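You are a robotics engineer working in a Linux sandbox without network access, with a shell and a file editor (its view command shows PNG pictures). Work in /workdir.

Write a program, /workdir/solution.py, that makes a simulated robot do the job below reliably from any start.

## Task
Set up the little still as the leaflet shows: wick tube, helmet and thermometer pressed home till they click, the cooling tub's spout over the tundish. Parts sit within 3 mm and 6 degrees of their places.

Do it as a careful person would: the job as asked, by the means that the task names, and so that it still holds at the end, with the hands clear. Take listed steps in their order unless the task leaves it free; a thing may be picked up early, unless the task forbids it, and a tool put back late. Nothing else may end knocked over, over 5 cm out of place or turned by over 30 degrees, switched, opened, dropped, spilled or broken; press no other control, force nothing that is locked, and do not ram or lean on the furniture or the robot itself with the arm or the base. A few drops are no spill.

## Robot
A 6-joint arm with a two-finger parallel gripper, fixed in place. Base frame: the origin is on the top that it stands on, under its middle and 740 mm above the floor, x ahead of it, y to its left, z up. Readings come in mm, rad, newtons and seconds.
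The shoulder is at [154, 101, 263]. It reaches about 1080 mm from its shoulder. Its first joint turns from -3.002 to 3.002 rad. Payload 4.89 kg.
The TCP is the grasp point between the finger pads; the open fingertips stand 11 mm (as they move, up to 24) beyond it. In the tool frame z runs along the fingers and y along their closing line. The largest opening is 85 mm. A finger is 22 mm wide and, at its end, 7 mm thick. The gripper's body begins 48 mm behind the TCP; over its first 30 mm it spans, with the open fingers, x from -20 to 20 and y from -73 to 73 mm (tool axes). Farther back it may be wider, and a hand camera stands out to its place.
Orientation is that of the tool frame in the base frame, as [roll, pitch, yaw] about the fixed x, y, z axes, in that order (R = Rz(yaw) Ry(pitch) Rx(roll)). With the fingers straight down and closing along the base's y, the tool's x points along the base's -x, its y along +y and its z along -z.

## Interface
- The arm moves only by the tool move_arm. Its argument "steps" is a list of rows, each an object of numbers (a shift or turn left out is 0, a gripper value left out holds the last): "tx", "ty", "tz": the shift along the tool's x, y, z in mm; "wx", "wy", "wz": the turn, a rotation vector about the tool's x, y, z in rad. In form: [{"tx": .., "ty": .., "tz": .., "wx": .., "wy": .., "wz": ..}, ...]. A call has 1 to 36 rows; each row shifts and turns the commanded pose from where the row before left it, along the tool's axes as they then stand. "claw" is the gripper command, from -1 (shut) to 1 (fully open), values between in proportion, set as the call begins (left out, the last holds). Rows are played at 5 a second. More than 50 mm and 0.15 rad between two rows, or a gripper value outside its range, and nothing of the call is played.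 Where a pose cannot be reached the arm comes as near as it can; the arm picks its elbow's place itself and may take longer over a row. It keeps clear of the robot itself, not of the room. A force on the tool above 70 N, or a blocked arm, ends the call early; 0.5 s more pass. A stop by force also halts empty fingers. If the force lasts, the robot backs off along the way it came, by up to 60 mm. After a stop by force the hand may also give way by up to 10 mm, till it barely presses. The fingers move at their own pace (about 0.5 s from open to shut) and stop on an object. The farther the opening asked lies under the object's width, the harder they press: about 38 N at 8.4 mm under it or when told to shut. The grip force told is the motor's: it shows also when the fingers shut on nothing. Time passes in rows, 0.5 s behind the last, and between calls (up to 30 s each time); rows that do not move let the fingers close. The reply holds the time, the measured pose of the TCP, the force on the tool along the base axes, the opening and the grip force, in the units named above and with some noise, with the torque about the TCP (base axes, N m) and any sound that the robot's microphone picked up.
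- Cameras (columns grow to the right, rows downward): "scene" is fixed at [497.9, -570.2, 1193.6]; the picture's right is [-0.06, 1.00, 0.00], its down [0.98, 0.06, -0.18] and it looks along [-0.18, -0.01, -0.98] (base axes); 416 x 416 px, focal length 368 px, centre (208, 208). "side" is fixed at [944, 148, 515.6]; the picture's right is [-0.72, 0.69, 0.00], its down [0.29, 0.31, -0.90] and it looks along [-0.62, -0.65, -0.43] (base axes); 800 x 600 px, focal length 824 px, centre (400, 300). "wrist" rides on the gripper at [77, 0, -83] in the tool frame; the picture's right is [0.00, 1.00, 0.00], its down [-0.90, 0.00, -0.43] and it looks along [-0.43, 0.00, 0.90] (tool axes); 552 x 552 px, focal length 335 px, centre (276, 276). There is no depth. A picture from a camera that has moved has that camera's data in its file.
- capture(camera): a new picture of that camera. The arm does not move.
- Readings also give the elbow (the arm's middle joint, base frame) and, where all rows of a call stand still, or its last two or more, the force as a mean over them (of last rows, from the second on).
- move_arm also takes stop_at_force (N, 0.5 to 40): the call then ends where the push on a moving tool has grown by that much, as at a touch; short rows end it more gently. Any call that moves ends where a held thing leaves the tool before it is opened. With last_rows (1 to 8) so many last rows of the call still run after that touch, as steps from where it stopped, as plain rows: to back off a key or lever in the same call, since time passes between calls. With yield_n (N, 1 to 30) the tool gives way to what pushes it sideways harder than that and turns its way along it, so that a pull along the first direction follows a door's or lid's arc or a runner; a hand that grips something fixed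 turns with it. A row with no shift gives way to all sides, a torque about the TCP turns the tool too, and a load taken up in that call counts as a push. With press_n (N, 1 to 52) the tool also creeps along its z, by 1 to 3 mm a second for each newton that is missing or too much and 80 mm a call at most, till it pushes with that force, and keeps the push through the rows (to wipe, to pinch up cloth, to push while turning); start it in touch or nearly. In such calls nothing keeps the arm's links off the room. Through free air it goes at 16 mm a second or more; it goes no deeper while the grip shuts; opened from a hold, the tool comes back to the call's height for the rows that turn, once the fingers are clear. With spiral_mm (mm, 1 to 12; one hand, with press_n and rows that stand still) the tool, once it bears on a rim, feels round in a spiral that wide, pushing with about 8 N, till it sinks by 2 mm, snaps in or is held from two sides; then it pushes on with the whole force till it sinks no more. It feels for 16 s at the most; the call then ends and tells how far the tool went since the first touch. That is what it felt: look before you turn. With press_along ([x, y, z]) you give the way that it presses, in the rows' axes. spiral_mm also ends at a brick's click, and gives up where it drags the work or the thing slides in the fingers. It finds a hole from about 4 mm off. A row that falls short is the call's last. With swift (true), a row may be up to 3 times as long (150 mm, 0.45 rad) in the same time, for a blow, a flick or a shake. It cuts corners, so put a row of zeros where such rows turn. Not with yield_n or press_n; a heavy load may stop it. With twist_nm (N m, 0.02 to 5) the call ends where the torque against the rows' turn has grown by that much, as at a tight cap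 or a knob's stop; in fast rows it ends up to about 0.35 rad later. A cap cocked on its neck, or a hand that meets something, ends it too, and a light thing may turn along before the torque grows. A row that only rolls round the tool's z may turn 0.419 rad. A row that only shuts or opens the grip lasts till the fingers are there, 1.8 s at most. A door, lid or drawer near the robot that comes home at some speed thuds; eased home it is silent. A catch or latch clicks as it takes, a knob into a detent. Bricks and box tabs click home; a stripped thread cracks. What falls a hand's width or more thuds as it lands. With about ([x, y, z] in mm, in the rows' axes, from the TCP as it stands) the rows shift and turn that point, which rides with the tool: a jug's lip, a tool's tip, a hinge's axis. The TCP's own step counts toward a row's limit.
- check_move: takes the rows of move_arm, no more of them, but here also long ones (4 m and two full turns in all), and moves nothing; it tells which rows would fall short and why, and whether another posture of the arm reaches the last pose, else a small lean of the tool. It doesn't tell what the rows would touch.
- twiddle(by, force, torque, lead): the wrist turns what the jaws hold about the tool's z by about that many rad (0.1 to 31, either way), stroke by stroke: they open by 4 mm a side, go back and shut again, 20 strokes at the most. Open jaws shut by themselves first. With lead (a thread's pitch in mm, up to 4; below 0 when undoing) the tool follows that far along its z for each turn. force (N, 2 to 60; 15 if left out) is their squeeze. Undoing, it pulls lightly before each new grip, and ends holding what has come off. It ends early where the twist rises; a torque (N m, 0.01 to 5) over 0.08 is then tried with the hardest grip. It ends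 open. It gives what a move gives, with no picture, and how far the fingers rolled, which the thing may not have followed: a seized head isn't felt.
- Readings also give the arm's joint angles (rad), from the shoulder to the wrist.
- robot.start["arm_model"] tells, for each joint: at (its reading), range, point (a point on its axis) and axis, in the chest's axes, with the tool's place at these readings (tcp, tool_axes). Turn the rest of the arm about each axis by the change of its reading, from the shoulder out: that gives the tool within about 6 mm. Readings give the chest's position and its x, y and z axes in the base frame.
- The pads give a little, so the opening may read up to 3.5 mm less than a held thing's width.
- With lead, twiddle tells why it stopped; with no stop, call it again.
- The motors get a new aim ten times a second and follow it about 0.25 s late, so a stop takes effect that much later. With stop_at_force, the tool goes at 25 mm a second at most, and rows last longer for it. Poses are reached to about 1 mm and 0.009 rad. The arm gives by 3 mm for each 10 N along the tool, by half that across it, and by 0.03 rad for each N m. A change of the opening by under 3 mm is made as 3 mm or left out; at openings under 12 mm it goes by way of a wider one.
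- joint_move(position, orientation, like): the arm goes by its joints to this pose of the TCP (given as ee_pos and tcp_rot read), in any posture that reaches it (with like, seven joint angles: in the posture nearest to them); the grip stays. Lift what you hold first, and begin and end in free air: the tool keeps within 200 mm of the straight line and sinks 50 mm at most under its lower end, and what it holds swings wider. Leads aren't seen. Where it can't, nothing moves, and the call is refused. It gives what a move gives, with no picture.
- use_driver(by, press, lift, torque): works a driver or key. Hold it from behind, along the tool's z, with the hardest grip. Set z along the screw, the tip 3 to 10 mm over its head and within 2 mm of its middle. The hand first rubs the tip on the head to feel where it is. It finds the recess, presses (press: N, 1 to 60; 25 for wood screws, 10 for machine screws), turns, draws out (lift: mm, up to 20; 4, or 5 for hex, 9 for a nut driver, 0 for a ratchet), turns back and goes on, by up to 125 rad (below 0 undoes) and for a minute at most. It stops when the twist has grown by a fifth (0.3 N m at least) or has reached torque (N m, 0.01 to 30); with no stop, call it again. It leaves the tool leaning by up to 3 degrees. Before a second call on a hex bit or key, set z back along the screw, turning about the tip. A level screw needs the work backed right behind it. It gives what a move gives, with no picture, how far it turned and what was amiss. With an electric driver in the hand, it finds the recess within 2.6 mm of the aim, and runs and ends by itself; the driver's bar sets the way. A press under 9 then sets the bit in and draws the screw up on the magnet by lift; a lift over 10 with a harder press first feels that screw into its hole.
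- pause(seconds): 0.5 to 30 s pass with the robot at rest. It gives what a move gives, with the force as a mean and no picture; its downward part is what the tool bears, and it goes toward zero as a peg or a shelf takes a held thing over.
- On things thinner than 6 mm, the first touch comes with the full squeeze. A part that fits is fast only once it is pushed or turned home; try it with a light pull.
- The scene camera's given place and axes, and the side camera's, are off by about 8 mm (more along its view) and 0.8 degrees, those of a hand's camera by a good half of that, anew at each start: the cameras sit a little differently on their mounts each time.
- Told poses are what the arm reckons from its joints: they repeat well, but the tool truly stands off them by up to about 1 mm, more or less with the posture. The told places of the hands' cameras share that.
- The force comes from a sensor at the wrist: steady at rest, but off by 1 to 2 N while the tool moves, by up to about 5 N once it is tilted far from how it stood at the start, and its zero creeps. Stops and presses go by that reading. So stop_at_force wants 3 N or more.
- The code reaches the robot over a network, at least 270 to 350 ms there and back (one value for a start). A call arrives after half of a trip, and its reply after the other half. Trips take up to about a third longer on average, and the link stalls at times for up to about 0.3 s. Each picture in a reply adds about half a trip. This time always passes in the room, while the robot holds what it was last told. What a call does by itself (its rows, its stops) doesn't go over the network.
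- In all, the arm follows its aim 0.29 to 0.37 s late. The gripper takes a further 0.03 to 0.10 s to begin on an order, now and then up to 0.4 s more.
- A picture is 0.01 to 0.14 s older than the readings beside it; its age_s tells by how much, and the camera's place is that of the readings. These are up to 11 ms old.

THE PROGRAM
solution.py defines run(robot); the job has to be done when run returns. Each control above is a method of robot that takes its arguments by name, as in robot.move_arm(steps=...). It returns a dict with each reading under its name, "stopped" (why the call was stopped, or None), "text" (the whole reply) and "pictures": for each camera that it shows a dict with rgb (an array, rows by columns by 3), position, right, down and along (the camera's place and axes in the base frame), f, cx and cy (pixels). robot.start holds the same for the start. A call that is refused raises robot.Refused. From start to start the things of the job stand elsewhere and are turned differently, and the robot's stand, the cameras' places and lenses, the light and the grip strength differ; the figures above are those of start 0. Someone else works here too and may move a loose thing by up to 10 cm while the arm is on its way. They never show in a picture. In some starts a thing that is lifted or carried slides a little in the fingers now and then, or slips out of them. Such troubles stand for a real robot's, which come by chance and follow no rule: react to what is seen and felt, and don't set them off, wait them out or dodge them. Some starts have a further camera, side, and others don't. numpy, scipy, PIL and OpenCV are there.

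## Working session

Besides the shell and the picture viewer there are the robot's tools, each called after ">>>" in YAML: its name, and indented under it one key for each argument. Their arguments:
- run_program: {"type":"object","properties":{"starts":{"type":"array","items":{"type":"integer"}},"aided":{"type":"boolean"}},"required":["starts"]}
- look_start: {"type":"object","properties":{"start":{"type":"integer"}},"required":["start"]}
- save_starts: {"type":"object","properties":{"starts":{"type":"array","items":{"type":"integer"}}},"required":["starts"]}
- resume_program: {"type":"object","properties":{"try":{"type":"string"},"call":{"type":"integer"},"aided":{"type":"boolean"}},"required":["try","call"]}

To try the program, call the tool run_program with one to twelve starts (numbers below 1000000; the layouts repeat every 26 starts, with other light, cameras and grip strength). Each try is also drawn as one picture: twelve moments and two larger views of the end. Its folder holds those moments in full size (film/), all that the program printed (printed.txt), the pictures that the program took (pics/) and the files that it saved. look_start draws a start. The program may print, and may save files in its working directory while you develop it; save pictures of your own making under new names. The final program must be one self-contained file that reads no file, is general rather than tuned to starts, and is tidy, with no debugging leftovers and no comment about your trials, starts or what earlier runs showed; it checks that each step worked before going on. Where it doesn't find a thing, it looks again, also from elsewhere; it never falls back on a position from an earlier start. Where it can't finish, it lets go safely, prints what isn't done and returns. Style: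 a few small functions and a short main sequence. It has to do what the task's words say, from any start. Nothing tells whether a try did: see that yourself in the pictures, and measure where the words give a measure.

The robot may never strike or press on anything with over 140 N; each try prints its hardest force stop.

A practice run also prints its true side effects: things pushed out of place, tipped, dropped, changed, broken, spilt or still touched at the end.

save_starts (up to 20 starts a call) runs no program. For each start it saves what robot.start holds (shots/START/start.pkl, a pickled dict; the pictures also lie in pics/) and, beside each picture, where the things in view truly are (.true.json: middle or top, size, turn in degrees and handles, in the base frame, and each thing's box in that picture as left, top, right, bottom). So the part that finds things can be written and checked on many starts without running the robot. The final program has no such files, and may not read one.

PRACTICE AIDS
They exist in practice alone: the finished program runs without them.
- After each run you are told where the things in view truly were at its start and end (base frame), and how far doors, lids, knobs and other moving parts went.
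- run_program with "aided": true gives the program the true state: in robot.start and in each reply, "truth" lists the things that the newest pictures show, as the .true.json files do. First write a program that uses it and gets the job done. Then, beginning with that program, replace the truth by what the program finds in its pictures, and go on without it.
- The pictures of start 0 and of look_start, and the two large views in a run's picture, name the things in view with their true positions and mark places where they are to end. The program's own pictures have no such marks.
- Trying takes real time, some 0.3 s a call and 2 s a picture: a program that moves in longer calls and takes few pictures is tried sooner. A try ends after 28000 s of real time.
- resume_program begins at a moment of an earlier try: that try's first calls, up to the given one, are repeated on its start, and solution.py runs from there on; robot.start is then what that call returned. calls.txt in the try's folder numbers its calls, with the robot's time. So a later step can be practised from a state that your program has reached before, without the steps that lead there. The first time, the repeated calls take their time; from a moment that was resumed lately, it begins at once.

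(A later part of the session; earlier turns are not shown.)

View /workdir/view/scenes_a.png

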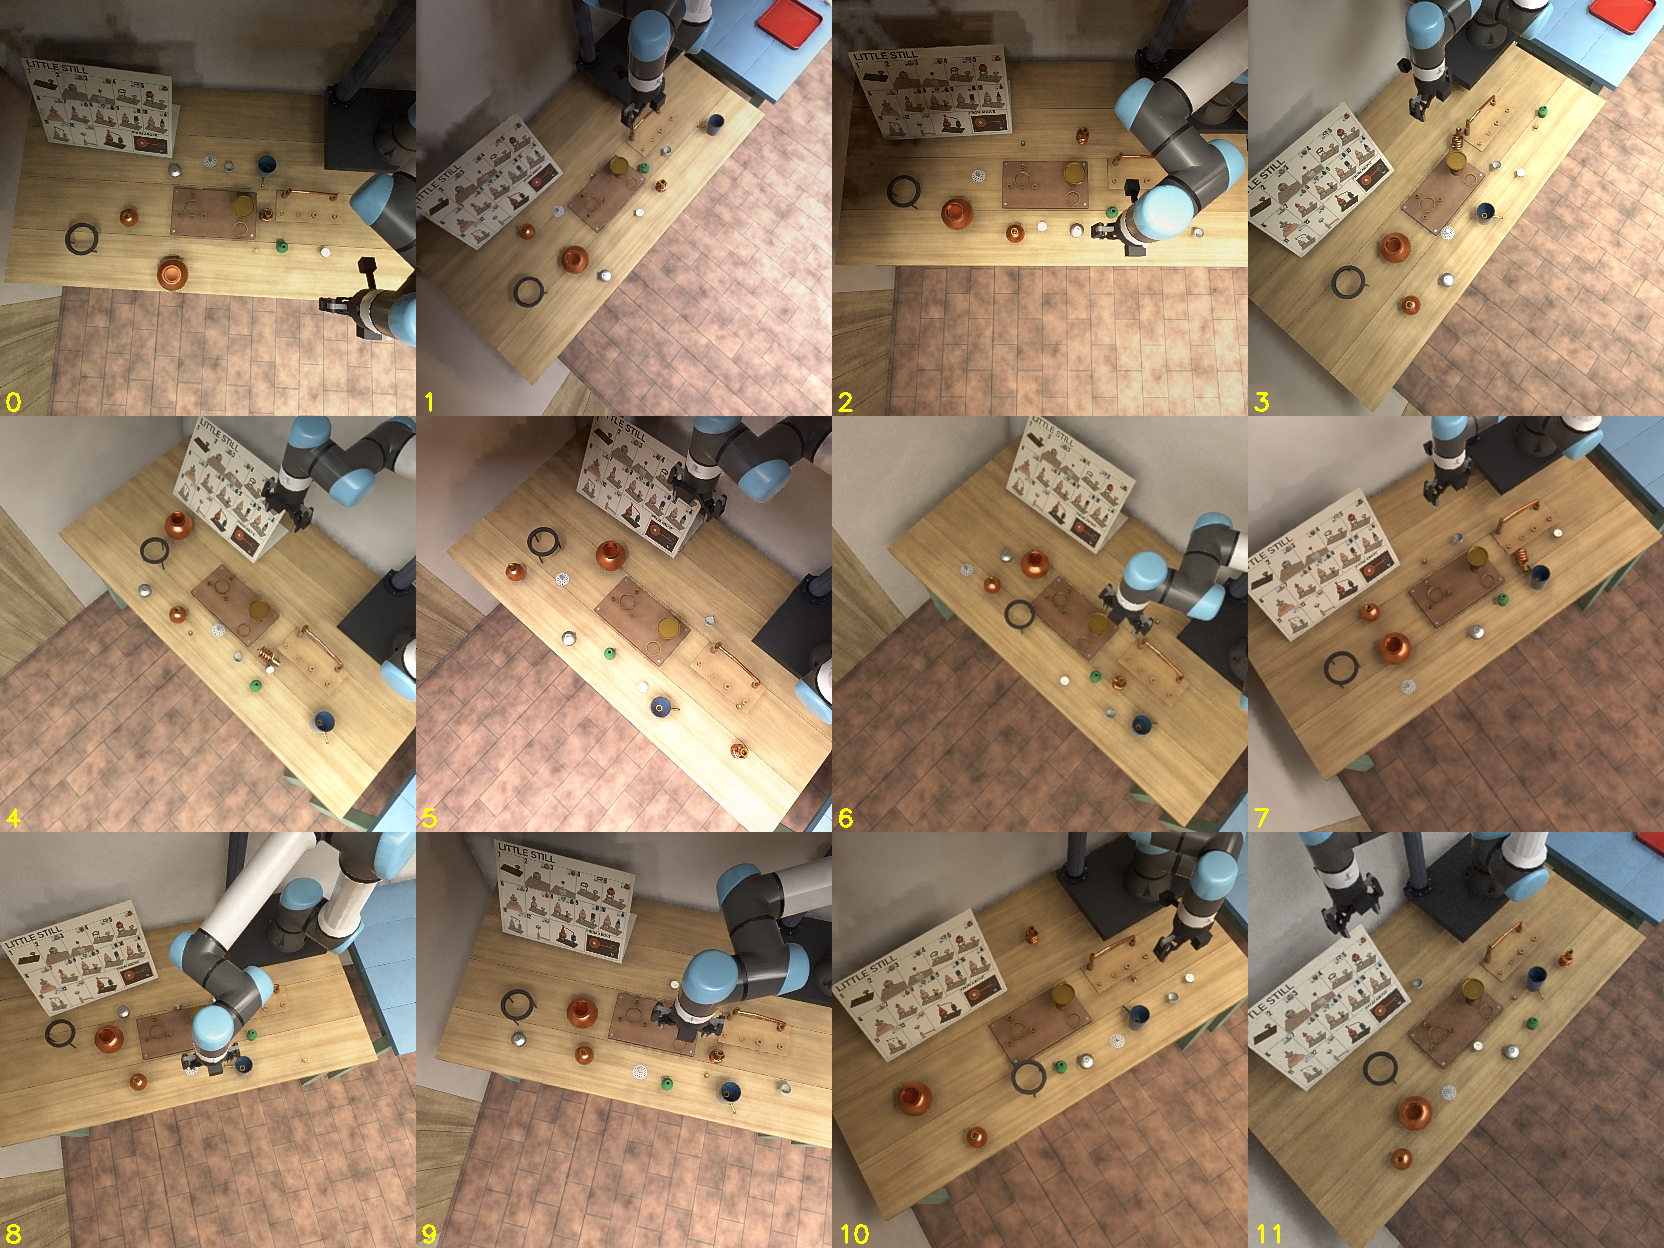

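View /workdir/view/scenes_b.png

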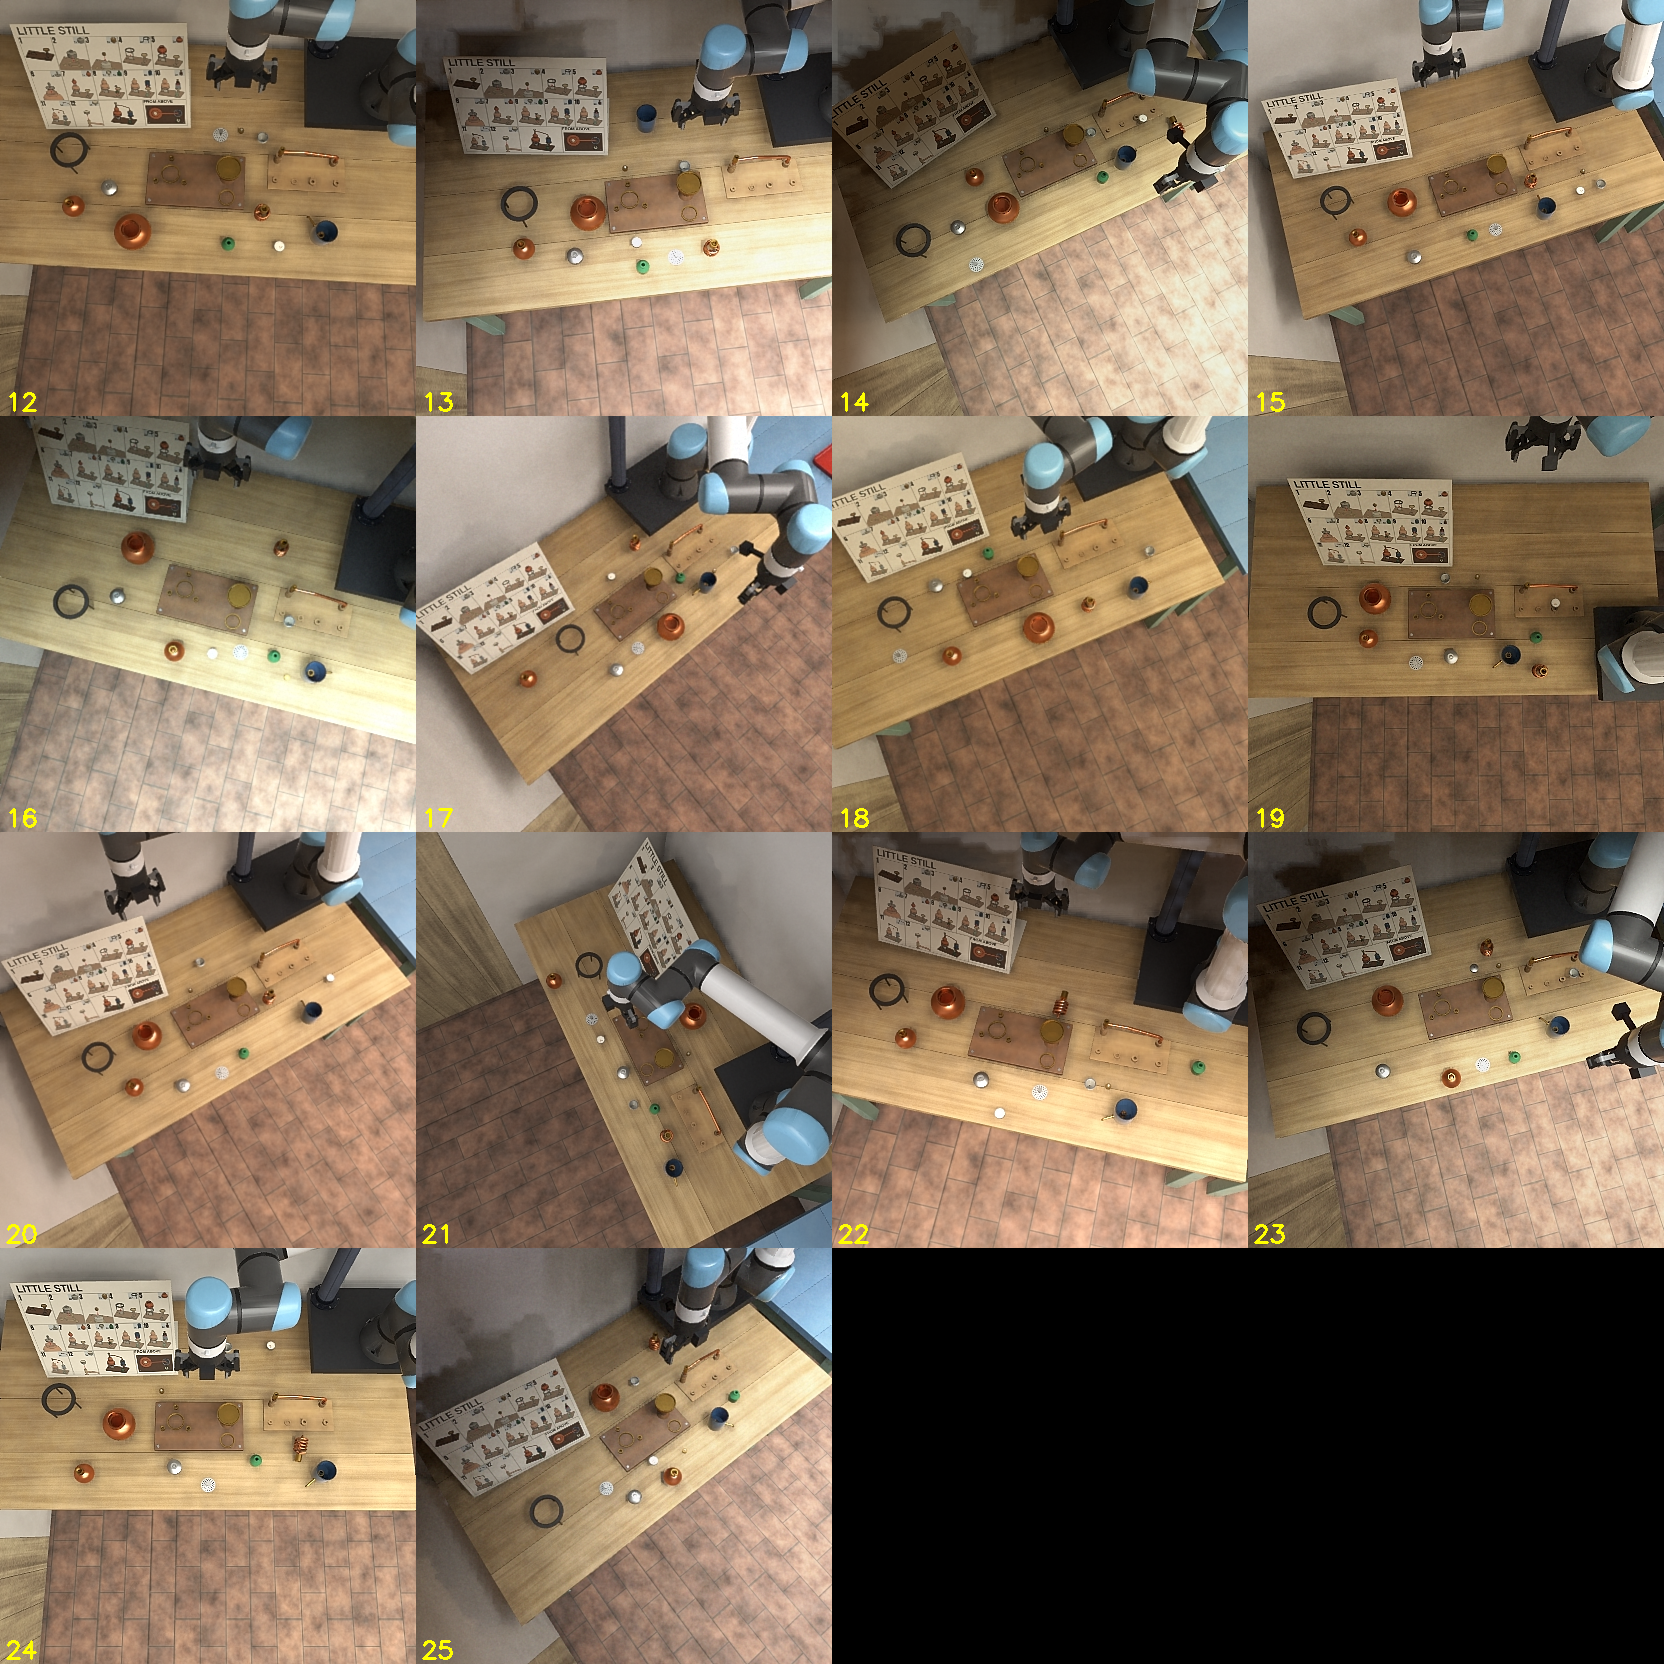

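```bash
cd /workdir; cat > dev/tab.py <<'E'
import json, collections, numpy as np,sys
T=collections.defaultdict(dict)
for s in range(40):
    for c in ('scene','side','wrist'):
        for t in json.load(open(f'shots/{s}/pics/000_{c}.true.json'))['things']:
            T[t['name']][s]=t
for n,d in T.items():
    print('==',n,len(d), 'missing',[s for s in range(40) if s not in d] if len(d)>20 else list(d))
    g=collections.defaultdict(list)
    for s,t in d.items(): g[(tuple(t['size']),t['tilt'],tuple(t['foot_top_z']))].append(s)
    for k,v in g.items(): print('  ',k,v if len(v)<20 else len(v))
    r=[np.hypot(*t['centre'][:2]) for t in d.values()]
    print('   r',min(r).round(),max(r).round(), set(k for t in d.values() for k in t))
for s in (0,26,1,27):
    print(s,[(n.split()[-1],T[n][s]['centre'][:2],T[n][s]['yaw']) for n in T if s in T[n]])
E
python3 dev/tab.py
```

```text
== spirit burner 40 missing []
   ((44.0, 44.0, 31.0), 0, (0.0, 31.0)) 40
   r 550.0 1018.0 {'yaw', 'name', 'box', 'foot_top_z', 'size', 'tilt', 'centre'}
== iron trivet 40 missing []
   ((100.0, 98.0, 70.0), 0, (0.0, 70.0)) 40
   r 720.0 1044.0 {'yaw', 'name', 'box', 'foot_top_z', 'size', 'tilt', 'centre'}
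== copper boiler 40 missing []
   ((98.0, 98.0, 72.0), 0, (0.0, 72.0)) 40
   r 438.0 971.0 {'yaw', 'name', 'box', 'foot_top_z', 'size', 'tilt', 'centre'}
== mash sieve 40 missing []
   ((44.0, 44.0, 31.0), 0, (0.0, 31.0)) 40
   r 471.0 1009.0 {'yaw', 'name', 'box', 'foot_top_z', 'size', 'tilt', 'centre'}
== sample flask 40 missing []
   ((36.0, 36.0, 44.0), 0, (0.0, 44.0)) 40
   r 280.0 756.0 {'yaw', 'name', 'box', 'foot_top_z', 'size', 'tilt', 'centre'}
== enamel tundish 40 missing []
   ((30.0, 30.0, 31.0), 0, (0.0, 31.0)) 36
   ((30.0, 30.0, 31.0), 60, (-16.0, 36.0)) [8, 34]
   ((30.0, 30.0, 31.0), 0, (8.0, 39.0)) [16, 23]
   r 300.0 632.0 {'yaw', 'name', 'box', 'foot_top_z', 'size', 'tilt', 'centre'}
== cooling tub 40 missing []
   ((58.0, 92.0, 68.0), 0, (0.0, 68.0)) 40
   r 394.0 717.0 {'yaw', 'name', 'box', 'foot_top_z', 'size', 'tilt', 'centre'}
== copper worm 40 missing []
   ((42.0, 42.0, 84.0), 0, (0.0, 84.0)) 29
   ((42.0, 42.0, 84.0), 30, (-12.0, 87.0)) [3, 29]
   ((42.0, 42.0, 84.0), 90, (-5.0, 46.0)) [4, 7, 14, 22, 24, 30, 33]
   ((42.0, 42.0, 84.0), 90, (3.0, 54.0)) [8, 34]
   r 278.0 593.0 {'yaw', 'name', 'box', 'foot_top_z', 'size', 'tilt', 'centre'}
== swan neck pipe 40 missing []
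   ((174.0, 15.0, 89.0), 0, (8.0, 97.0)) 40
   r 249.0 340.0 {'yaw', 'name', 'box', 'foot_top_z', 'size', 'tilt', 'centre'}
== brass wick tube 36 missing [2, 28, 33, 35]
   ((16.0, 16.0, 19.0), 0, (0.0, 19.0)) 32
   ((16.0, 16.0, 19.0), 0, (8.0, 27.0)) [5, 31]
   ((16.0, 16.0, 19.0), 90, (-2.0, 18.0)) [10, 36]
   r 318.0 721.0 {'yaw', 'name', 'box', 'foot_top_z', 'size', 'tilt', 'centre'}
== copper helmet 40 missing []
   ((59.0, 59.0, 70.0), 0, (0.0, 70.0)) 40
   r 700.0 1026.0 {'yaw', 'name', 'box', 'foot_top_z', 'size', 'tilt', 'centre'}
== still thermometer 40 missing []
   ((28.0, 28.0, 24.0), 0, (0.0, 24.0)) 33
   ((28.0, 28.0, 24.0), 48, (-14.0, 31.0)) [4, 30]
   ((28.0, 28.0, 24.0), 47, (-13.0, 31.0)) [8, 34]
   ((28.0, 28.0, 24.0), 0, (8.0, 32.0)) [14, 19]
   ((28.0, 28.0, 24.0), 180, (0.0, 24.0)) [23]
   r 290.0 735.0 {'yaw', 'name', 'box', 'foot_top_z', 'size', 'tilt', 'centre'}
== leaflet 13 missing [3, 4, 5, 11, 12, 15, 16, 20, 22, 24, 27, 32, 38]
   ((420.0, 193.0, 265.0), 0, (0.0, 265.0)) [3, 4, 5, 11, 12, 15, 16, 20, 22, 24, 27, 32, 38]
   r 659.0 919.0 {'yaw', 'name', 'box', 'foot_top_z', 'size', 'tilt', 'centre'}
0 [('burner', [165.0, -695.0], -86.0), ('trivet', [414.0, -958.0], 72.0), ('boiler', [505.0, -675.0], 0.0), ('sieve', [124.0, -579.0], -174.0), ('flask', [400.0, -334.0], 27.0), ('tundish', [148.0, -516.0], -56.0), ('tub', [160.0, -399.0], 84.0), ('worm', [302.0, -392.0], 174.0), ('pipe', [229.0, -251.0], 90.0), ('tube', [416.0, -415.0], -153.0), ('helmet', [334.0, -829.0], -73.0), ('thermometer', [409.0, -197.0], -168.0)]
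26 [('burner', [165.0, -694.0], -86.0), ('trivet', [413.0, -958.0], 72.0), ('boiler', [505.0, -675.0], 0.0), ('sieve', [124.0, -579.0], -174.0), ('flask', [400.0, -335.0], 27.0), ('tundish', [148.0, -516.0], -57.0), ('tub', [161.0, -399.0], 84.0), ('worm', [302.0, -392.0], 174.0), ('pipe', [230.0, -251.0], 90.0), ('tube', [416.0, -415.0], -153.0), ('helmet', [333.0, -829.0], -73.0), ('thermometer', [410.0, -197.0], -168.0)]
1 [('burner', [502.0, -738.0], -107.0), ('trivet', [351.0, -942.0], -53.0), ('boiler', [387.0, -765.0], 51.0), ('sieve', [213.0, -678.0], 143.0), ('flask', [347.0, -340.0], 4.0), ('tundish', [367.0, -233.0], 115.0), ('tub', [425.0, -44.0], -55.0), ('worm', [443.0, -359.0], 134.0), ('pipe', [230.0, -200.0], 90.0), ('tube', [215.0, -494.0], 109.0), ('helmet', [187.0, -808.0], -55.0), ('thermometer', [447.0, -486.0], 154.0)]
27 [('burner', [502.0, -738.0], -107.0), ('trivet', [351.0, -942.0], -53.0), ('boiler', [387.0, -765.0], 51.0), ('sieve', [213.0, -678.0], 143.0), ('flask', [347.0, -340.0], 4.0), ('tundish', [367.0, -233.0], 115.0), ('tub', [425.0, -44.0], -55.0), ('worm', [443.0, -359.0], 134.0), ('pipe', [230.0, -200.0], 90.0), ('tube', [215.0, -494.0], 109.0), ('helmet', [187.0, -808.0], -55.0), ('thermometer', [447.0, -486.0], 154.0), ('leaflet', [13.0, -760.0], 86.0)]
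```

```bash
cd /workdir; cat > dev/base0.py <<'E'
import numpy as np, cv2, pickle
from scipy.spatial.transform import Rotation as Rot

def pose(r):
    return np.array(r['ee_pos'],float), Rot.from_euler('xyz', r['tcp_rot']).as_matrix()
def down(yaw):
    return Rot.from_euler('xyz',[np.pi,0,yaw]).as_matrix()
CAM=np.array([77.,0,-83]); CA=np.arcsin(0.4297)
class Arm:
    def __init__(s,robot):
        s.robot=robot; s.r=robot.start
    def rows(s,p,R,step=45,turn=0.14):
        p0,R0=pose(s.r)
        w=Rot.from_matrix(R0.T@R).as_rotvec()
        n=int(max(1,np.ceil(np.linalg.norm(p-p0)/step),np.ceil(np.linalg.norm(w)/turn)))
        out=[];Rk=R0
        for k in range(n):
            t=Rk.T@(p-p0)/n
            out.append(dict(zip(('tx','ty','tz','wx','wy','wz'),map(float,(*t,*(w/n))))))
            Rk=Rk@Rot.from_rotvec(w/n).as_matrix()
        return out
    def go(s,p,R,step=45,**kw):
        rows=s.rows(np.array(p,float),R,step)
        for i in range(0,len(rows),36):
            s.r=s.robot.move_arm(steps=rows[i:i+36],**kw)
        return s.r
    def look(s,target,dist,az,el):
        """camera at target+dist*(dir az, el) ; tool x away from target"""
        d=np.array([np.cos(az)*np.cos(el),np.sin(az)*np.cos(el),np.sin(el)])
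        al=-d
        y=np.array([np.sin(az),-np.cos(az),0])
        dn=np.cross(al,y)
        z=al*np.cos(CA)-dn*np.sin(CA)
        R=np.c_[np.cross(y,z),y,z]
        return s.go(np.array(target)+dist*d-R@CAM,R)
E
cat dev/base0.py > solution.py; cat >> solution.py <<'E'
def run(robot):
    a=Arm(robot)
    print(robot.start.keys())
    r=a.go([350,-600,400],down(np.pi/2+0.1)); print(r['text'], list(r['pictures']), r.keys())
    r=a.go([350,-700,400],down(0)); print(r['text'])
    az=np.radians(-4)
    c=np.array([30,-760,135.])
    u=np.array([np.sin(-az),np.cos(az),0]); v=np.array([-0.5,0,0.866])
    r=a.look(c,330,az,0.6); print(r['text'])
    for dv in (70,-50):
        for du in (-135,0,135):
            r=a.look(c+u*du+v*dv,165,az,0.6); print(r['text'])
E
```

```text
(no output)
```

>>> run_program:
  starts: [27]
  aided: true

```text
start 27: the program ran to its end; ended at 20 s after 9 calls; force stops 0; side effects: none; picture: runs/003_start27/film.png
truly, at the start (base frame, mm): spirit burner middle [502.0, -738.0, 16.0], turned -107.0 degrees; iron trivet middle [351.0, -942.0, 35.0], turned -53.0 degrees; copper boiler middle [387.0, -765.0, 36.0], turned 51.0 degrees; mash sieve middle [213.0, -678.0, 16.0], turned 143.0 degrees; sample flask middle [347.0, -340.0, 22.0], turned 4.0 degrees; enamel tundish middle [367.0, -233.0, 16.0], turned 115.0 degrees; cooling tub middle [425.0, -44.0, 34.0], turned -55.0 degrees; copper worm middle [443.0, -359.0, 42.0], turned 134.0 degrees; swan neck pipe middle [230.0, -200.0, 53.0], turned 90.0 degrees; brass wick tube middle [215.0, -494.0, 10.0], turned 109.0 degrees; copper helmet middle [187.0, -808.0, 35.0], turned -55.0 degrees; still thermometer middle [447.0, -486.0, 12.0], turned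 154.0 degrees; leaflet middle [13.0, -760.0, 133.0], turned 86.0 degrees
truly, at the end (base frame, mm): spirit burner middle [502.0, -738.0, 16.0], turned -107.0 degrees; iron trivet middle [351.0, -942.0, 35.0], turned -53.0 degrees; copper boiler middle [387.0, -765.0, 36.0], turned 51.0 degrees; mash sieve middle [213.0, -678.0, 16.0], turned 143.0 degrees; sample flask middle [347.0, -340.0, 22.0], turned 4.0 degrees; enamel tundish middle [367.0, -233.0, 16.0], turned 115.0 degrees; cooling tub middle [425.0, -44.0, 34.0], turned -55.0 degrees; copper worm middle [443.0, -359.0, 42.0], turned 134.0 degrees; swan neck pipe middle [230.0, -200.0, 53.0], turned 90.0 degrees; copper helmet middle [187.0, -808.0, 35.0], turned -55.0 degrees; still thermometer middle [447.0, -486.0, 12.0], turned 154.0 degrees; leaflet middle [13.0, -760.0, 133.0], turned 86.0 degrees
: [-1.63, 1.311, 0.0, 0.021, 1.332, 2.094, 1.578]
elbow: [42.1, -410.0, 371.9]
out of reach, approached as far as the arm can: row 5 (row 5: joint 3 at its end (1 is at the shoulder); short by 9.0 mm and 0.0 rad)
joints allow a turn about the tool's z of: [1.396, -4.538]
chest position: [-0.1, -0.1, 262.9]
chest axes: [[1.0, -0.0002, 0.0], [0.0002, 1.0, 0.0001], [0.0, -0.0001, 1.0]]
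time: 13.0
ee_pos: [23.8, -761.9, 256.9]
tcp_rot: [3.139, 0.529, -0.068]
wrist_force: [-0.5, 0.9, -0.9]
torque: [-0.13, 0.01, 0.1]
gripper_width: 85.2
grip_force: 0.0
joint angles: [-1.634, 0.74, 0.0, 1.117, 1.857, 2.1, 1.574]
elbow: [48.8, -286.8, 577.0]
joints allow a turn about the tool's z of: [1.396, -4.538]
chest position: [-0.1, 0.0, 262.9]
chest axes: [[1.0, 0.0001, 0.0], [-0.0001, 1.0, 0.0], [0.0, 0.0, 1.0]]
time: 14.5
ee_pos: [32.0, -627.4, 256.3]
tcp_rot: [-3.141, 0.529, -0.071]
wrist_force: [-0.3, 0.8, -0.2]
torque: [-0.13, -0.01, 0.07]
gripper_width: 85.2
grip_force: 0.1
joint angles: [-1.634, 0.442, 0.0, 1.611, 2.047, 2.1, 1.581]
elbow: [56.0, -182.1, 647.1]
joints allow a turn about the tool's z of: [1.396, -4.538]
chest position: [-0.1, -0.1, 262.9]
chest axes: [[1.0, 0.0001, 0.0], [-0.0001, 1.0, 0.0], [0.0, 0.0, 1.0]]
time: 16.8
ee_pos: [73.2, -896.6, 151.2]
tcp_rot: [-3.135, 0.529, -0.071]
wrist_force: [-0.3, 1.7, -0.9]
torque: [-0.23, 0.03, 0.16]
gripper_width: 85.2
grip_force: 0.1
joint angles: [-1.571, 1.356, 0.0, 0.187, 1.492, 2.098, 1.658]
elbow: [67.0, -415.1, 354.1]
joints allow a turn about the tool's z of: [1.396, -4.712]
chest position: [-0.1, -0.1, 262.9]
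chest axes: [[1.0, 0.0, 0.0], [0.0, 1.0, 0.0], [0.0, 0.0, 1.0]]
time: 18.4
ee_pos: [82.6, -761.5, 151.7]
tcp_rot: [3.133, 0.522, -0.07]
wrist_force: [0.0, 1.0, -0.9]
torque: [-0.15, 0.06, 0.11]
gripper_width: 85.2
grip_force: 0.1
joint angles: [-1.559, 0.853, 0.0, 1.187, 2.002, 2.093, 1.66]
elbow: [71.1, -320.1, 542.0]
joints allow a turn about the tool's z of: [1.396, -4.712]
chest position: [-0.1, 0.0, 262.9]
chest axes: [[1.0, 0.0001, 0.0], [-0.0001, 1.0, 0.0], [0.0, 0.0, 1.0]]
time: 20.0
ee_pos: [92.7, -627.6, 151.6]
tcp_rot: [3.14, 0.531, -0.073]
wrist_force: [-0.1, 0.8, -1.0]
torque: [-0.13, 0.07, 0.09]
gripper_width: 85.2
grip_force: 0.0
joint angles: [-1.538, 0.595, 0.0, 1.663, 2.199, 2.098, 1.691]
elbow: [75.0, -238.2, 615.0]
joints allow a turn about the tool's z of: [1.222, -4.712]
chest position: [-0.1, -0.1, 262.9]
chest axes: [[1.0, 0.0001, 0.0], [-0.0001, 1.0, 0.0], [0.0, 0.0, 1.0]]
```

```bash
cd /workdir; ls runs runs/003_start27 runs/003_start27/pics; head -50 runs/003_start27/printed.txt; cat runs/003_start27/calls.txt | cut -c1-200
```

```text
runs:
003_start27

runs/003_start27:
calls.txt
film
film.png
pics
printed.txt
solution.py

runs/003_start27/pics:
000_scene.json
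000_scene.png
000_side.json
000_side.png
000_wrist.json
000_wrist.png
dict_keys(['stopped', 'text', 'time', 'ee_pos', 'tcp_rot', 'wrist_force', 'torque', 'gripper_width', 'grip_force', 'joint angles', 'elbow', 'chest position', 'chest axes', 'truth', 'pictures', 'arm_model'])
time: 3.0
ee_pos: [350.0, -600.5, 400.1]
tcp_rot: [-3.137, 0.002, 1.67]
wrist_force: [-0.2, 0.0, -0.5]
torque: [-0.01, -0.03, 0.01]
gripper_width: 85.2
grip_force: 0.0
joint angles: [-1.321, 0.389, 0.0, 1.216, 1.607, 1.578, 0.15]
elbow: [106.9, -155.0, 656.0]
joints allow a turn about the tool's z of: [2.793, -3.142]
chest position: [-0.1, -0.1, 262.9]
chest axes: [[1.0, 0.0001, 0.0], [-0.0001, 1.0, 0.0], [0.0, 0.0, 1.0]] [] dict_keys(['stopped', 'text', 'time', 'ee_pos', 'tcp_rot', 'wrist_force', 'torque', 'gripper_width', 'grip_force', 'joint angles', 'elbow', "joints allow a turn about the tool's z of", 'chest position', 'chest axes', 'truth', 'pictures'])
time: 7.2
ee_pos: [350.4, -699.3, 399.9]
tcp_rot: [-3.136, -0.003, 0.005]
wrist_force: [-0.5, -0.1, -0.4]
torque: [0.01, -0.07, 0.0]
gripper_width: 85.2
grip_force: 0.1
joint angles: [-1.356, 0.648, 0.0, 0.82, 1.464, 1.567, 1.78]
elbow: [121.2, -248.9, 602.0]
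joints allow a turn about the tool's z of: [1.222, -4.712]
chest position: [-0.1, -0.1, 262.9]
chest axes: [[1.0, 0.0, 0.0], [0.0, 1.0, 0.0], [0.0, 0.0, 1.0]]
time: 9.1
ee_pos: [193.6, -771.6, 288.1]
tcp_rot: [3.139, 0.522, -0.077]
wrist_force: [0.2, 1.2, -1.3]
torque: [-0.16, 0.14, 0.13]
gripper_width: 85.2
grip_force: 0.0
joint angles: [-1.421, 0.852, 0.0, 0.803, 1.529, 2.079, 1.829]
elbow: [115.0, -315.3, 543.1]
joints allow a turn about the tool's z of: [1.222, -4.887]
chest position: [-0.1, -0.1, 262.9]
chest axes: [[1.0, 0.0, 0.0], [0.0, 1.0, 0.0], [0.0, 0.0, 1.0]]
time: 11.0
ee_pos: [19.7, -890.8, 255.3]
tcp_rot: [3.138, 0.523, -0.066]
wrist_force: [-0.5, 1.3, -1.5]
torque: [-0.19, 0.03, 0.13]
gripper_width: 85.2
grip_force: 0.1
joint angles: [-1.63, 1.311, 0.0, 0.021, 1.332, 2.094, 1.578]
elbow: [42.1, -410.0, 371.9]
out of reach, approached as far as the arm can: row 5 (row 5: joint 3 at its end (1 is at the shoulder); short by 9.0 mm and 0.0 rad)
joints allow a turn about the tool's z of: [1.396, -4.538]
chest position: [-0.1, -0.1, 262.9]
chest axes: [[1.0, -0.0002, 0.0], [0.0002, 1.0, 0.0001], [0.0, -0.0001, 1.0]]
1 3.0 s move_arm
2 7.2 s move_arm
3 9.1 s move_arm
4 11.0 s move_arm
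5 13.0 s move_arm
6 14.5 s move_arm
7 16.8 s move_arm
8 18.4 s move_arm
9 20.0 s move_arm
```

```bash
cd /workdir; cat dev/base0.py > solution.py; cat >> solution.py <<'E'
def run(robot):
    a=Arm(robot)
    r=a.go([350,-600,400],down(np.pi/2+0.1))
    r=a.go([350,-700,400],down(0))
    az=np.radians(-4)
    c=np.array([30,-760,135.])
    u=np.array([np.sin(-az),np.cos(az),0]); v=np.array([-0.5,0,0.866])
    r=a.look(c,330,az,0.6); r=robot.capture(camera='wrist')
    print(r['truth'], r.keys())
    for dv in (70,-50):
        for du in (-125,0,135):
            r=a.look(c+u*du+v*dv,155,az,0.6); robot.capture(camera='wrist')
E
```

```text
(no output)
```

>>> run_program:
  starts: [27]
  aided: true

```text
start 27: the program ran to its end; ended at 25 s after 16 calls; force stops 0; side effects: none; picture: runs/004_start27/film.png
truly, at the start (base frame, mm): spirit burner middle [502.0, -738.0, 16.0], turned -107.0 degrees; iron trivet middle [351.0, -942.0, 35.0], turned -53.0 degrees; copper boiler middle [387.0, -765.0, 36.0], turned 51.0 degrees; mash sieve middle [213.0, -678.0, 16.0], turned 143.0 degrees; sample flask middle [347.0, -340.0, 22.0], turned 4.0 degrees; enamel tundish middle [367.0, -233.0, 16.0], turned 115.0 degrees; cooling tub middle [425.0, -44.0, 34.0], turned -55.0 degrees; copper worm middle [443.0, -359.0, 42.0], turned 134.0 degrees; swan neck pipe middle [230.0, -200.0, 53.0], turned 90.0 degrees; brass wick tube middle [215.0, -494.0, 10.0], turned 109.0 degrees; copper helmet middle [187.0, -808.0, 35.0], turned -55.0 degrees; still thermometer middle [447.0, -486.0, 12.0], turned 154.0 degrees; leaflet middle [13.0, -760.0, 133.0], turned 86.0 degrees
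truly, at the end (base frame, mm): spirit burner middle [502.0, -738.0, 16.0], turned -107.0 degrees; iron trivet middle [351.0, -942.0, 35.0], turned -53.0 degrees; copper boiler middle [387.0, -765.0, 36.0], turned 51.0 degrees; mash sieve middle [213.0, -678.0, 16.0], turned 143.0 degrees; sample flask middle [347.0, -340.0, 22.0], turned 4.0 degrees; enamel tundish middle [367.0, -233.0, 16.0], turned 115.0 degrees; cooling tub middle [425.0, -44.0, 34.0], turned -55.0 degrees; copper worm middle [443.0, -359.0, 42.0], turned 134.0 degrees; swan neck pipe middle [230.0, -200.0, 53.0], turned 90.0 degrees; copper helmet middle [187.0, -808.0, 35.0], turned -55.0 degrees; still thermometer middle [447.0, -486.0, 12.0], turned 154.0 degrees; leaflet middle [13.0, -760.0, 133.0], turned 86.0 degrees
[{'name': 'spirit burner', 'centre': [502.0, -738.0, 16.0], 'size': [44.0, 44.0, 31.0], 'yaw': -107.0, 'tilt': 0, 'foot_top_z': [0.0, 31.0]}, {'name': 'iron trivet', 'centre': [351.0, -942.0, 35.0], 'size': [100.0, 98.0, 70.0], 'yaw': -53.0, 'tilt': 0, 'foot_top_z': [0.0, 70.0]}, {'name': 'copper boiler', 'centre': [387.0, -765.0, 36.0], 'size': [98.0, 98.0, 72.0], 'yaw': 51.0, 'tilt': 0, 'foot_top_z': [0.0, 72.0]}, {'name': 'mash sieve', 'centre': [213.0, -678.0, 16.0], 'size': [44.0, 44.0, 31.0], 'yaw': 143.0, 'tilt': 0, 'foot_top_z': [0.0, 31.0]}, {'name': 'sample flask', 'centre': [347.0, -340.0, 22.0], 'size': [36.0, 36.0, 44.0], 'yaw': 4.0, 'tilt': 0, 'foot_top_z': [0.0, 44.0]}, {'name': 'enamel tundish', 'centre': [367.0, -233.0, 16.0], 'size': [30.0, 30.0, 31.0], 'yaw': 115.0, 'tilt': 0, 'foot_top_z': [0.0, 31.0]}, {'name': 'cooling tub', 'centre': [425.0, -44.0, 34.0], 'size': [58.0, 92.0, 68.0], 'yaw': -55.0, 'tilt': 0, 'foot_top_z': [0.0, 68.0]}, {'name': 'copper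 worm', 'centre': [443.0, -359.0, 42.0], 'size': [42.0, 42.0, 84.0], 'yaw': 134.0, 'tilt': 0, 'foot_top_z': [0.0, 84.0]}, {'name': 'swan neck pipe', 'centre': [230.0, -200.0, 53.0], 'size': [174.0, 15.0, 89.0], 'yaw': 90.0, 'tilt': 0, 'foot_top_z': [8.0, 97.0]}, {'name': 'copper helmet', 'centre': [187.0, -808.0, 35.0], 'size': [59.0, 59.0, 70.0], 'yaw': -55.0, 'tilt': 0, 'foot_top_z': [0.0, 70.0]}, {'name': 'still thermometer', 'centre': [447.0, -486.0, 12.0], 'size': [28.0, 28.0, 24.0], 'yaw': 154.0, 'tilt': 0, 'foot_top_z': [0.0, 24.0]}, {'name': 'leaflet', 'centre': [13.0, -760.0, 133.0], 'size': [420.0, 193.0, 265.0], 'yaw': 86.0, 'tilt': 0, 'foot_top_z': [0.0, 265.0]}] dict_keys(['stopped', 'text', 'taken', 'truth', 'pictures'])
```

```bash
cd /workdir; ls runs/004_start27/pics; cat > dev/m.py <<'E'
"""m.py out cols scale files... : montage (prefix r: on out name = rotate 180)"""
import sys, cv2, numpy as np
out,cols,sc=sys.argv[1],int(sys.argv[2]),float(sys.argv[3])
rot=out.startswith('r:'); out=out.replace('r:','')
ims=[cv2.imread(f) for f in sys.argv[4:]]
if rot: ims=[i[::-1,::-1] for i in ims]
ims=[cv2.resize(i,None,fx=sc,fy=sc,interpolation=cv2.INTER_CUBIC if sc>=1 else cv2.INTER_AREA) for i in ims]
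h=max(i.shape[0] for i in ims); w=max(i.shape[1] for i in ims)
ims=[cv2.copyMakeBorder(i,0,h-i.shape[0],0,w-i.shape[1],0) for i in ims]
for i,f in zip(ims,sys.argv[4:]): cv2.putText(i,f.split('/')[-1][:-4],(3,14),0,0.45,(0,255,255),1)
while len(ims)%cols: ims.append(np.zeros_like(ims[0]))
cv2.imwrite('view/'+out+'.png',np.vstack([np.hstack(ims[i:i+cols]) for i in range(0,len(ims),cols)]))
E
F=(runs/004_start27/pics/*_wrist.png); python3 dev/m.py r:leaf 3 1.2 ${F[@]:2}; python3 dev/m.py r:leaf0 1 2 ${F[1]}
```

```text
000_scene.json
000_scene.png
000_side.json
000_side.png
000_wrist.json
000_wrist.png
005_wrist.json
005_wrist.png
007_wrist.json
007_wrist.png
010_wrist.json
010_wrist.png
012_wrist.json
012_wrist.png
015_wrist.json
015_wrist.png
017_wrist.json
017_wrist.png
019_wrist.json
019_wrist.png
```

View /workdir/view/leaf.png

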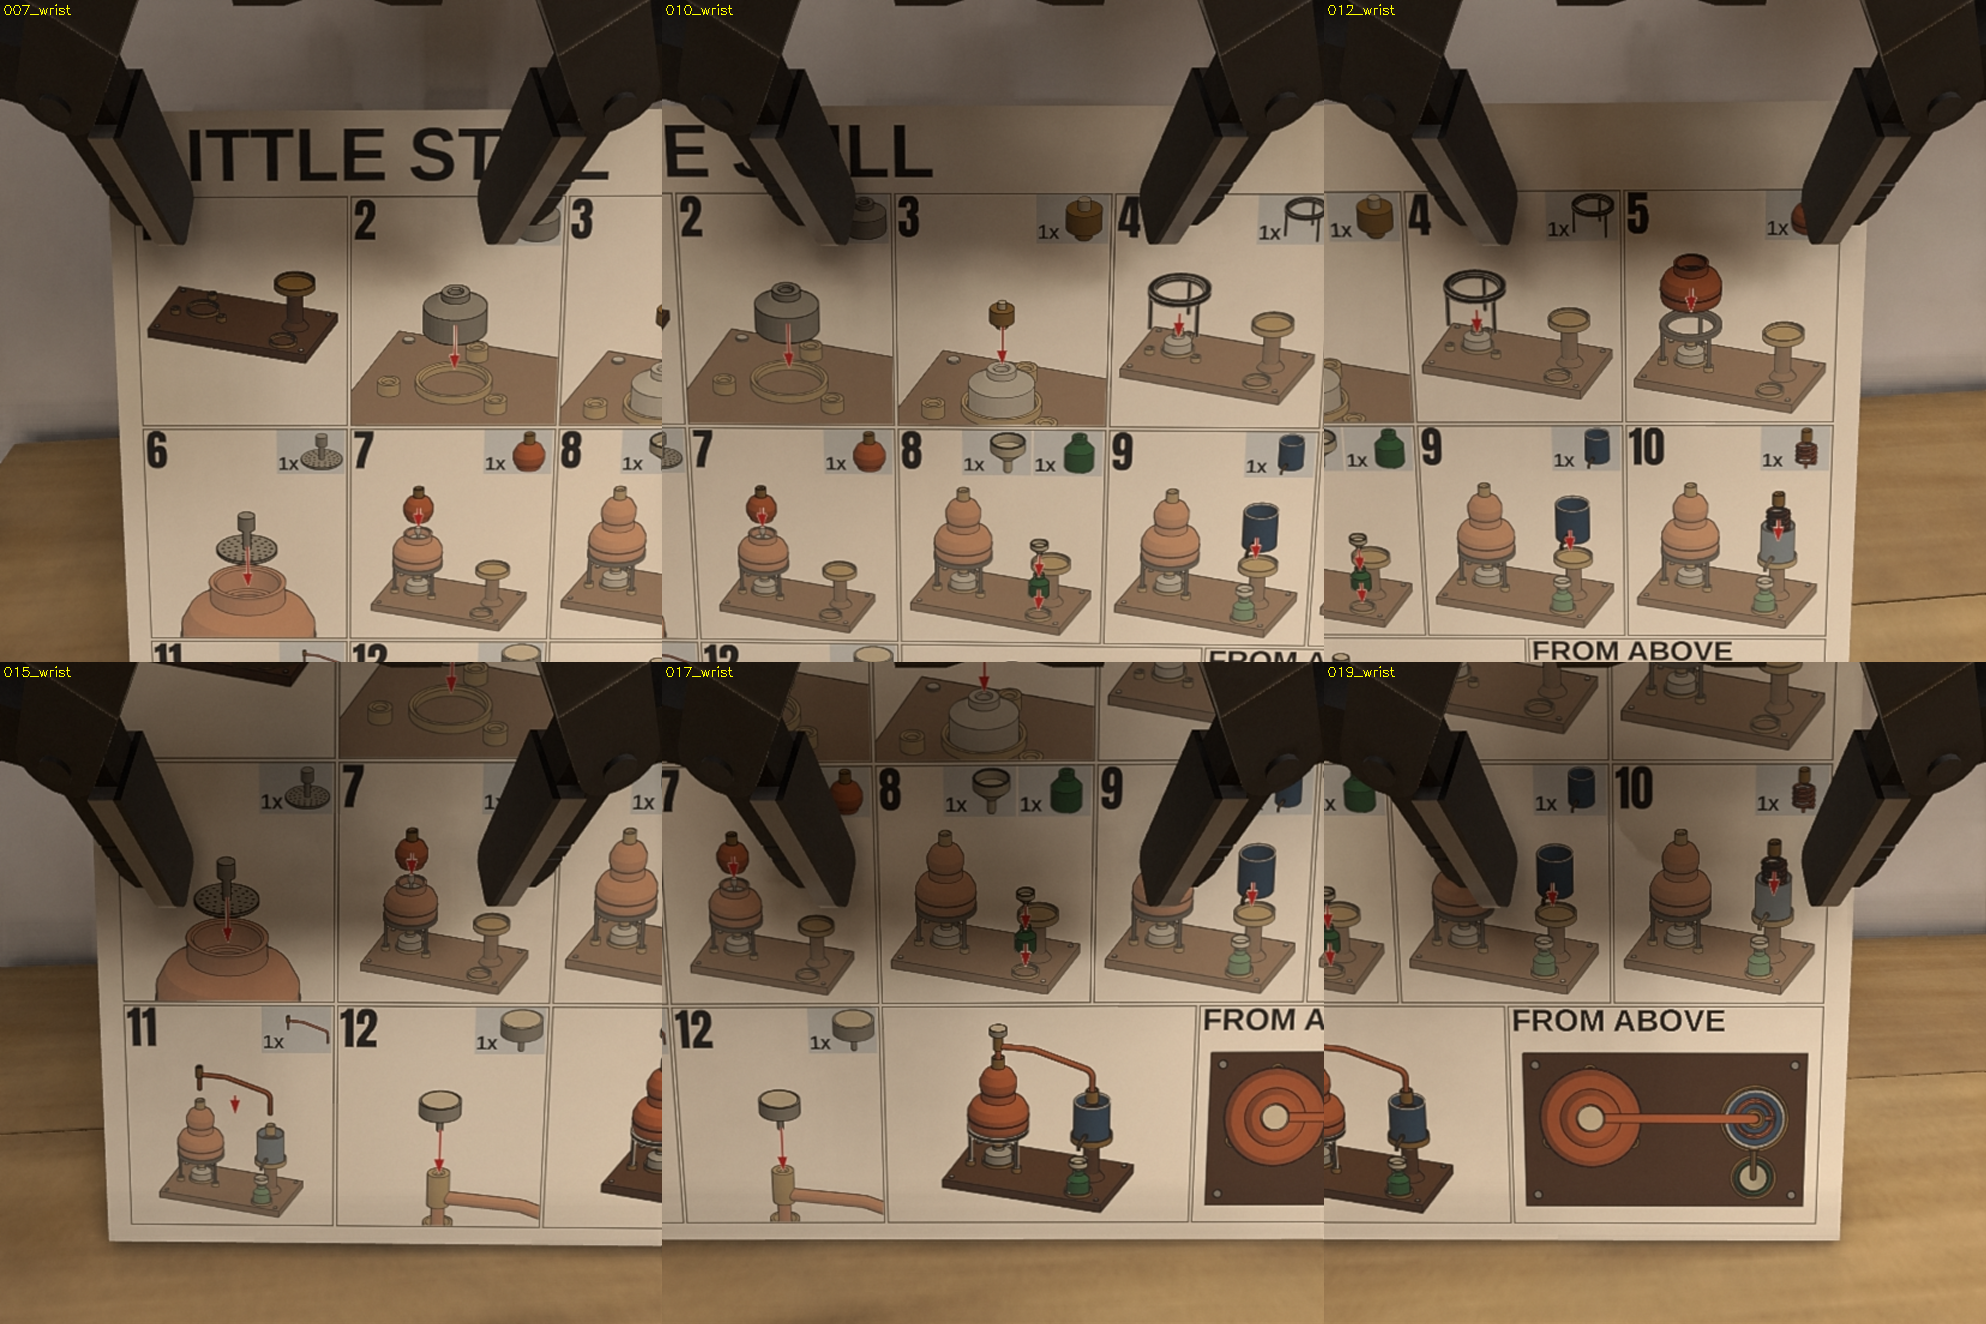

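```bash
cd /workdir
cat dev/base0.py > solution.py; cat >> solution.py <<'E'
def run(robot):
    a=Arm(robot); log=[]
    def shot(tag):
        a.r=robot.pause(seconds=0.5)
        p=robot.capture(camera='wrist')['pictures']['wrist']; log.append((tag,p,{k:v for k,v in a.r.items() if k not in('pictures',)}))
    T={t['name'].split()[-1]:t for t in robot.start['truth']}
    B=np.array([300,-500,0.])
    for yaw in (np.pi-0.01,np.pi/2,0.01):
        R=down(yaw)
        a.go(B+[0,0,200]+R[:,0]*20,R); shot('board')
    a.look(B,300,0,0.7); shot('board')
    a.look(B,300,1.2,0.7); shot('board')
    a.look(B+[0,-70,20],190,0,0.8); shot('board')
    a.look(B+[0,90,50],190,0,0.8); shot('board')
    a.look([260,-200,50],230,0,0.8); shot('rack')
    for n in 'tub tundish flask worm thermometer tube sieve helmet boiler burner trivet'.split():
        c=np.array(T[n]['centre'])
        p,R=pose(a.r); a.go([p[0],p[1],200],R)
        az=np.pi/2 if n in ('sieve','helmet','boiler','burner','trivet') else 0.3
        d=150 if c[2]<25 else 200
        a.look(c+[0,0,100],d,az,0.8); a.look(c,d,az,0.8); shot(n)
    pickle.dump(log,open('log.pkl','wb'))
E
```

```text
(no output)
```

>>> run_program:
  starts: [27]
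  aided: true

```text
start 27: the program ran to its end; ended at 111 s after 79 calls; force stops 0; side effects: none; picture: runs/005_start27/film.png
truly, at the start (base frame, mm): spirit burner middle [502.0, -738.0, 16.0], turned -107.0 degrees; iron trivet middle [351.0, -942.0, 35.0], turned -53.0 degrees; copper boiler middle [387.0, -765.0, 36.0], turned 51.0 degrees; mash sieve middle [213.0, -678.0, 16.0], turned 143.0 degrees; sample flask middle [347.0, -340.0, 22.0], turned 4.0 degrees; enamel tundish middle [367.0, -233.0, 16.0], turned 115.0 degrees; cooling tub middle [425.0, -44.0, 34.0], turned -55.0 degrees; copper worm middle [443.0, -359.0, 42.0], turned 134.0 degrees; swan neck pipe middle [230.0, -200.0, 53.0], turned 90.0 degrees; brass wick tube middle [215.0, -494.0, 10.0], turned 109.0 degrees; copper helmet middle [187.0, -808.0, 35.0], turned -55.0 degrees; still thermometer middle [447.0, -486.0, 12.0], turned 154.0 degrees; leaflet middle [13.0, -760.0, 133.0], turned 86.0 degrees
truly, at the end (base frame, mm): spirit burner middle [502.0, -738.0, 16.0], turned -107.0 degrees; iron trivet middle [297.0, -918.0, 35.0], turned -52.0 degrees; copper boiler middle [387.0, -765.0, 36.0], turned 51.0 degrees; mash sieve middle [213.0, -678.0, 16.0], turned 143.0 degrees; sample flask middle [347.0, -340.0, 22.0], turned 4.0 degrees; enamel tundish middle [367.0, -233.0, 16.0], turned 115.0 degrees; cooling tub middle [425.0, -44.0, 34.0], turned -55.0 degrees; copper worm middle [443.0, -359.0, 42.0], turned 134.0 degrees; swan neck pipe middle [230.0, -200.0, 53.0], turned 90.0 degrees; copper helmet middle [187.0, -808.0, 35.0], turned -55.0 degrees; still thermometer middle [447.0, -486.0, 12.0], turned 154.0 degrees; leaflet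 middle [13.0, -760.0, 133.0], turned 86.0 degrees
```

```bash
cd /workdir; ls runs/005_start27; F=(runs/005_start27/pics/*_wrist.png); echo ${#F[@]}; python3 dev/m.py r:b1 3 1.15 ${F[@]:3:6}; python3 - <<'E'
import pickle,cv2,numpy as np
L=pickle.load(open('runs/005_start27/log.pkl','rb'))
ims=[]
for t,p,r in L[8:]:
    h=70 if t in('tundish','flask','thermometer','tube','sieve','burner') else 110
    ims.append(cv2.resize(p['rgb'][276-h:276+h,276-h:276+h][::-1,::-1,::-1],(440,440),interpolation=cv2.INTER_CUBIC))
ims.append(ims[0]*0)
cv2.imwrite('view/parts.png',np.vstack([np.hstack(ims[i:i+4]) for i in (0,4,8)]))
E
```

```text
calls.txt
film
film.png
log.pkl
pics
printed.txt
solution.py
20
```

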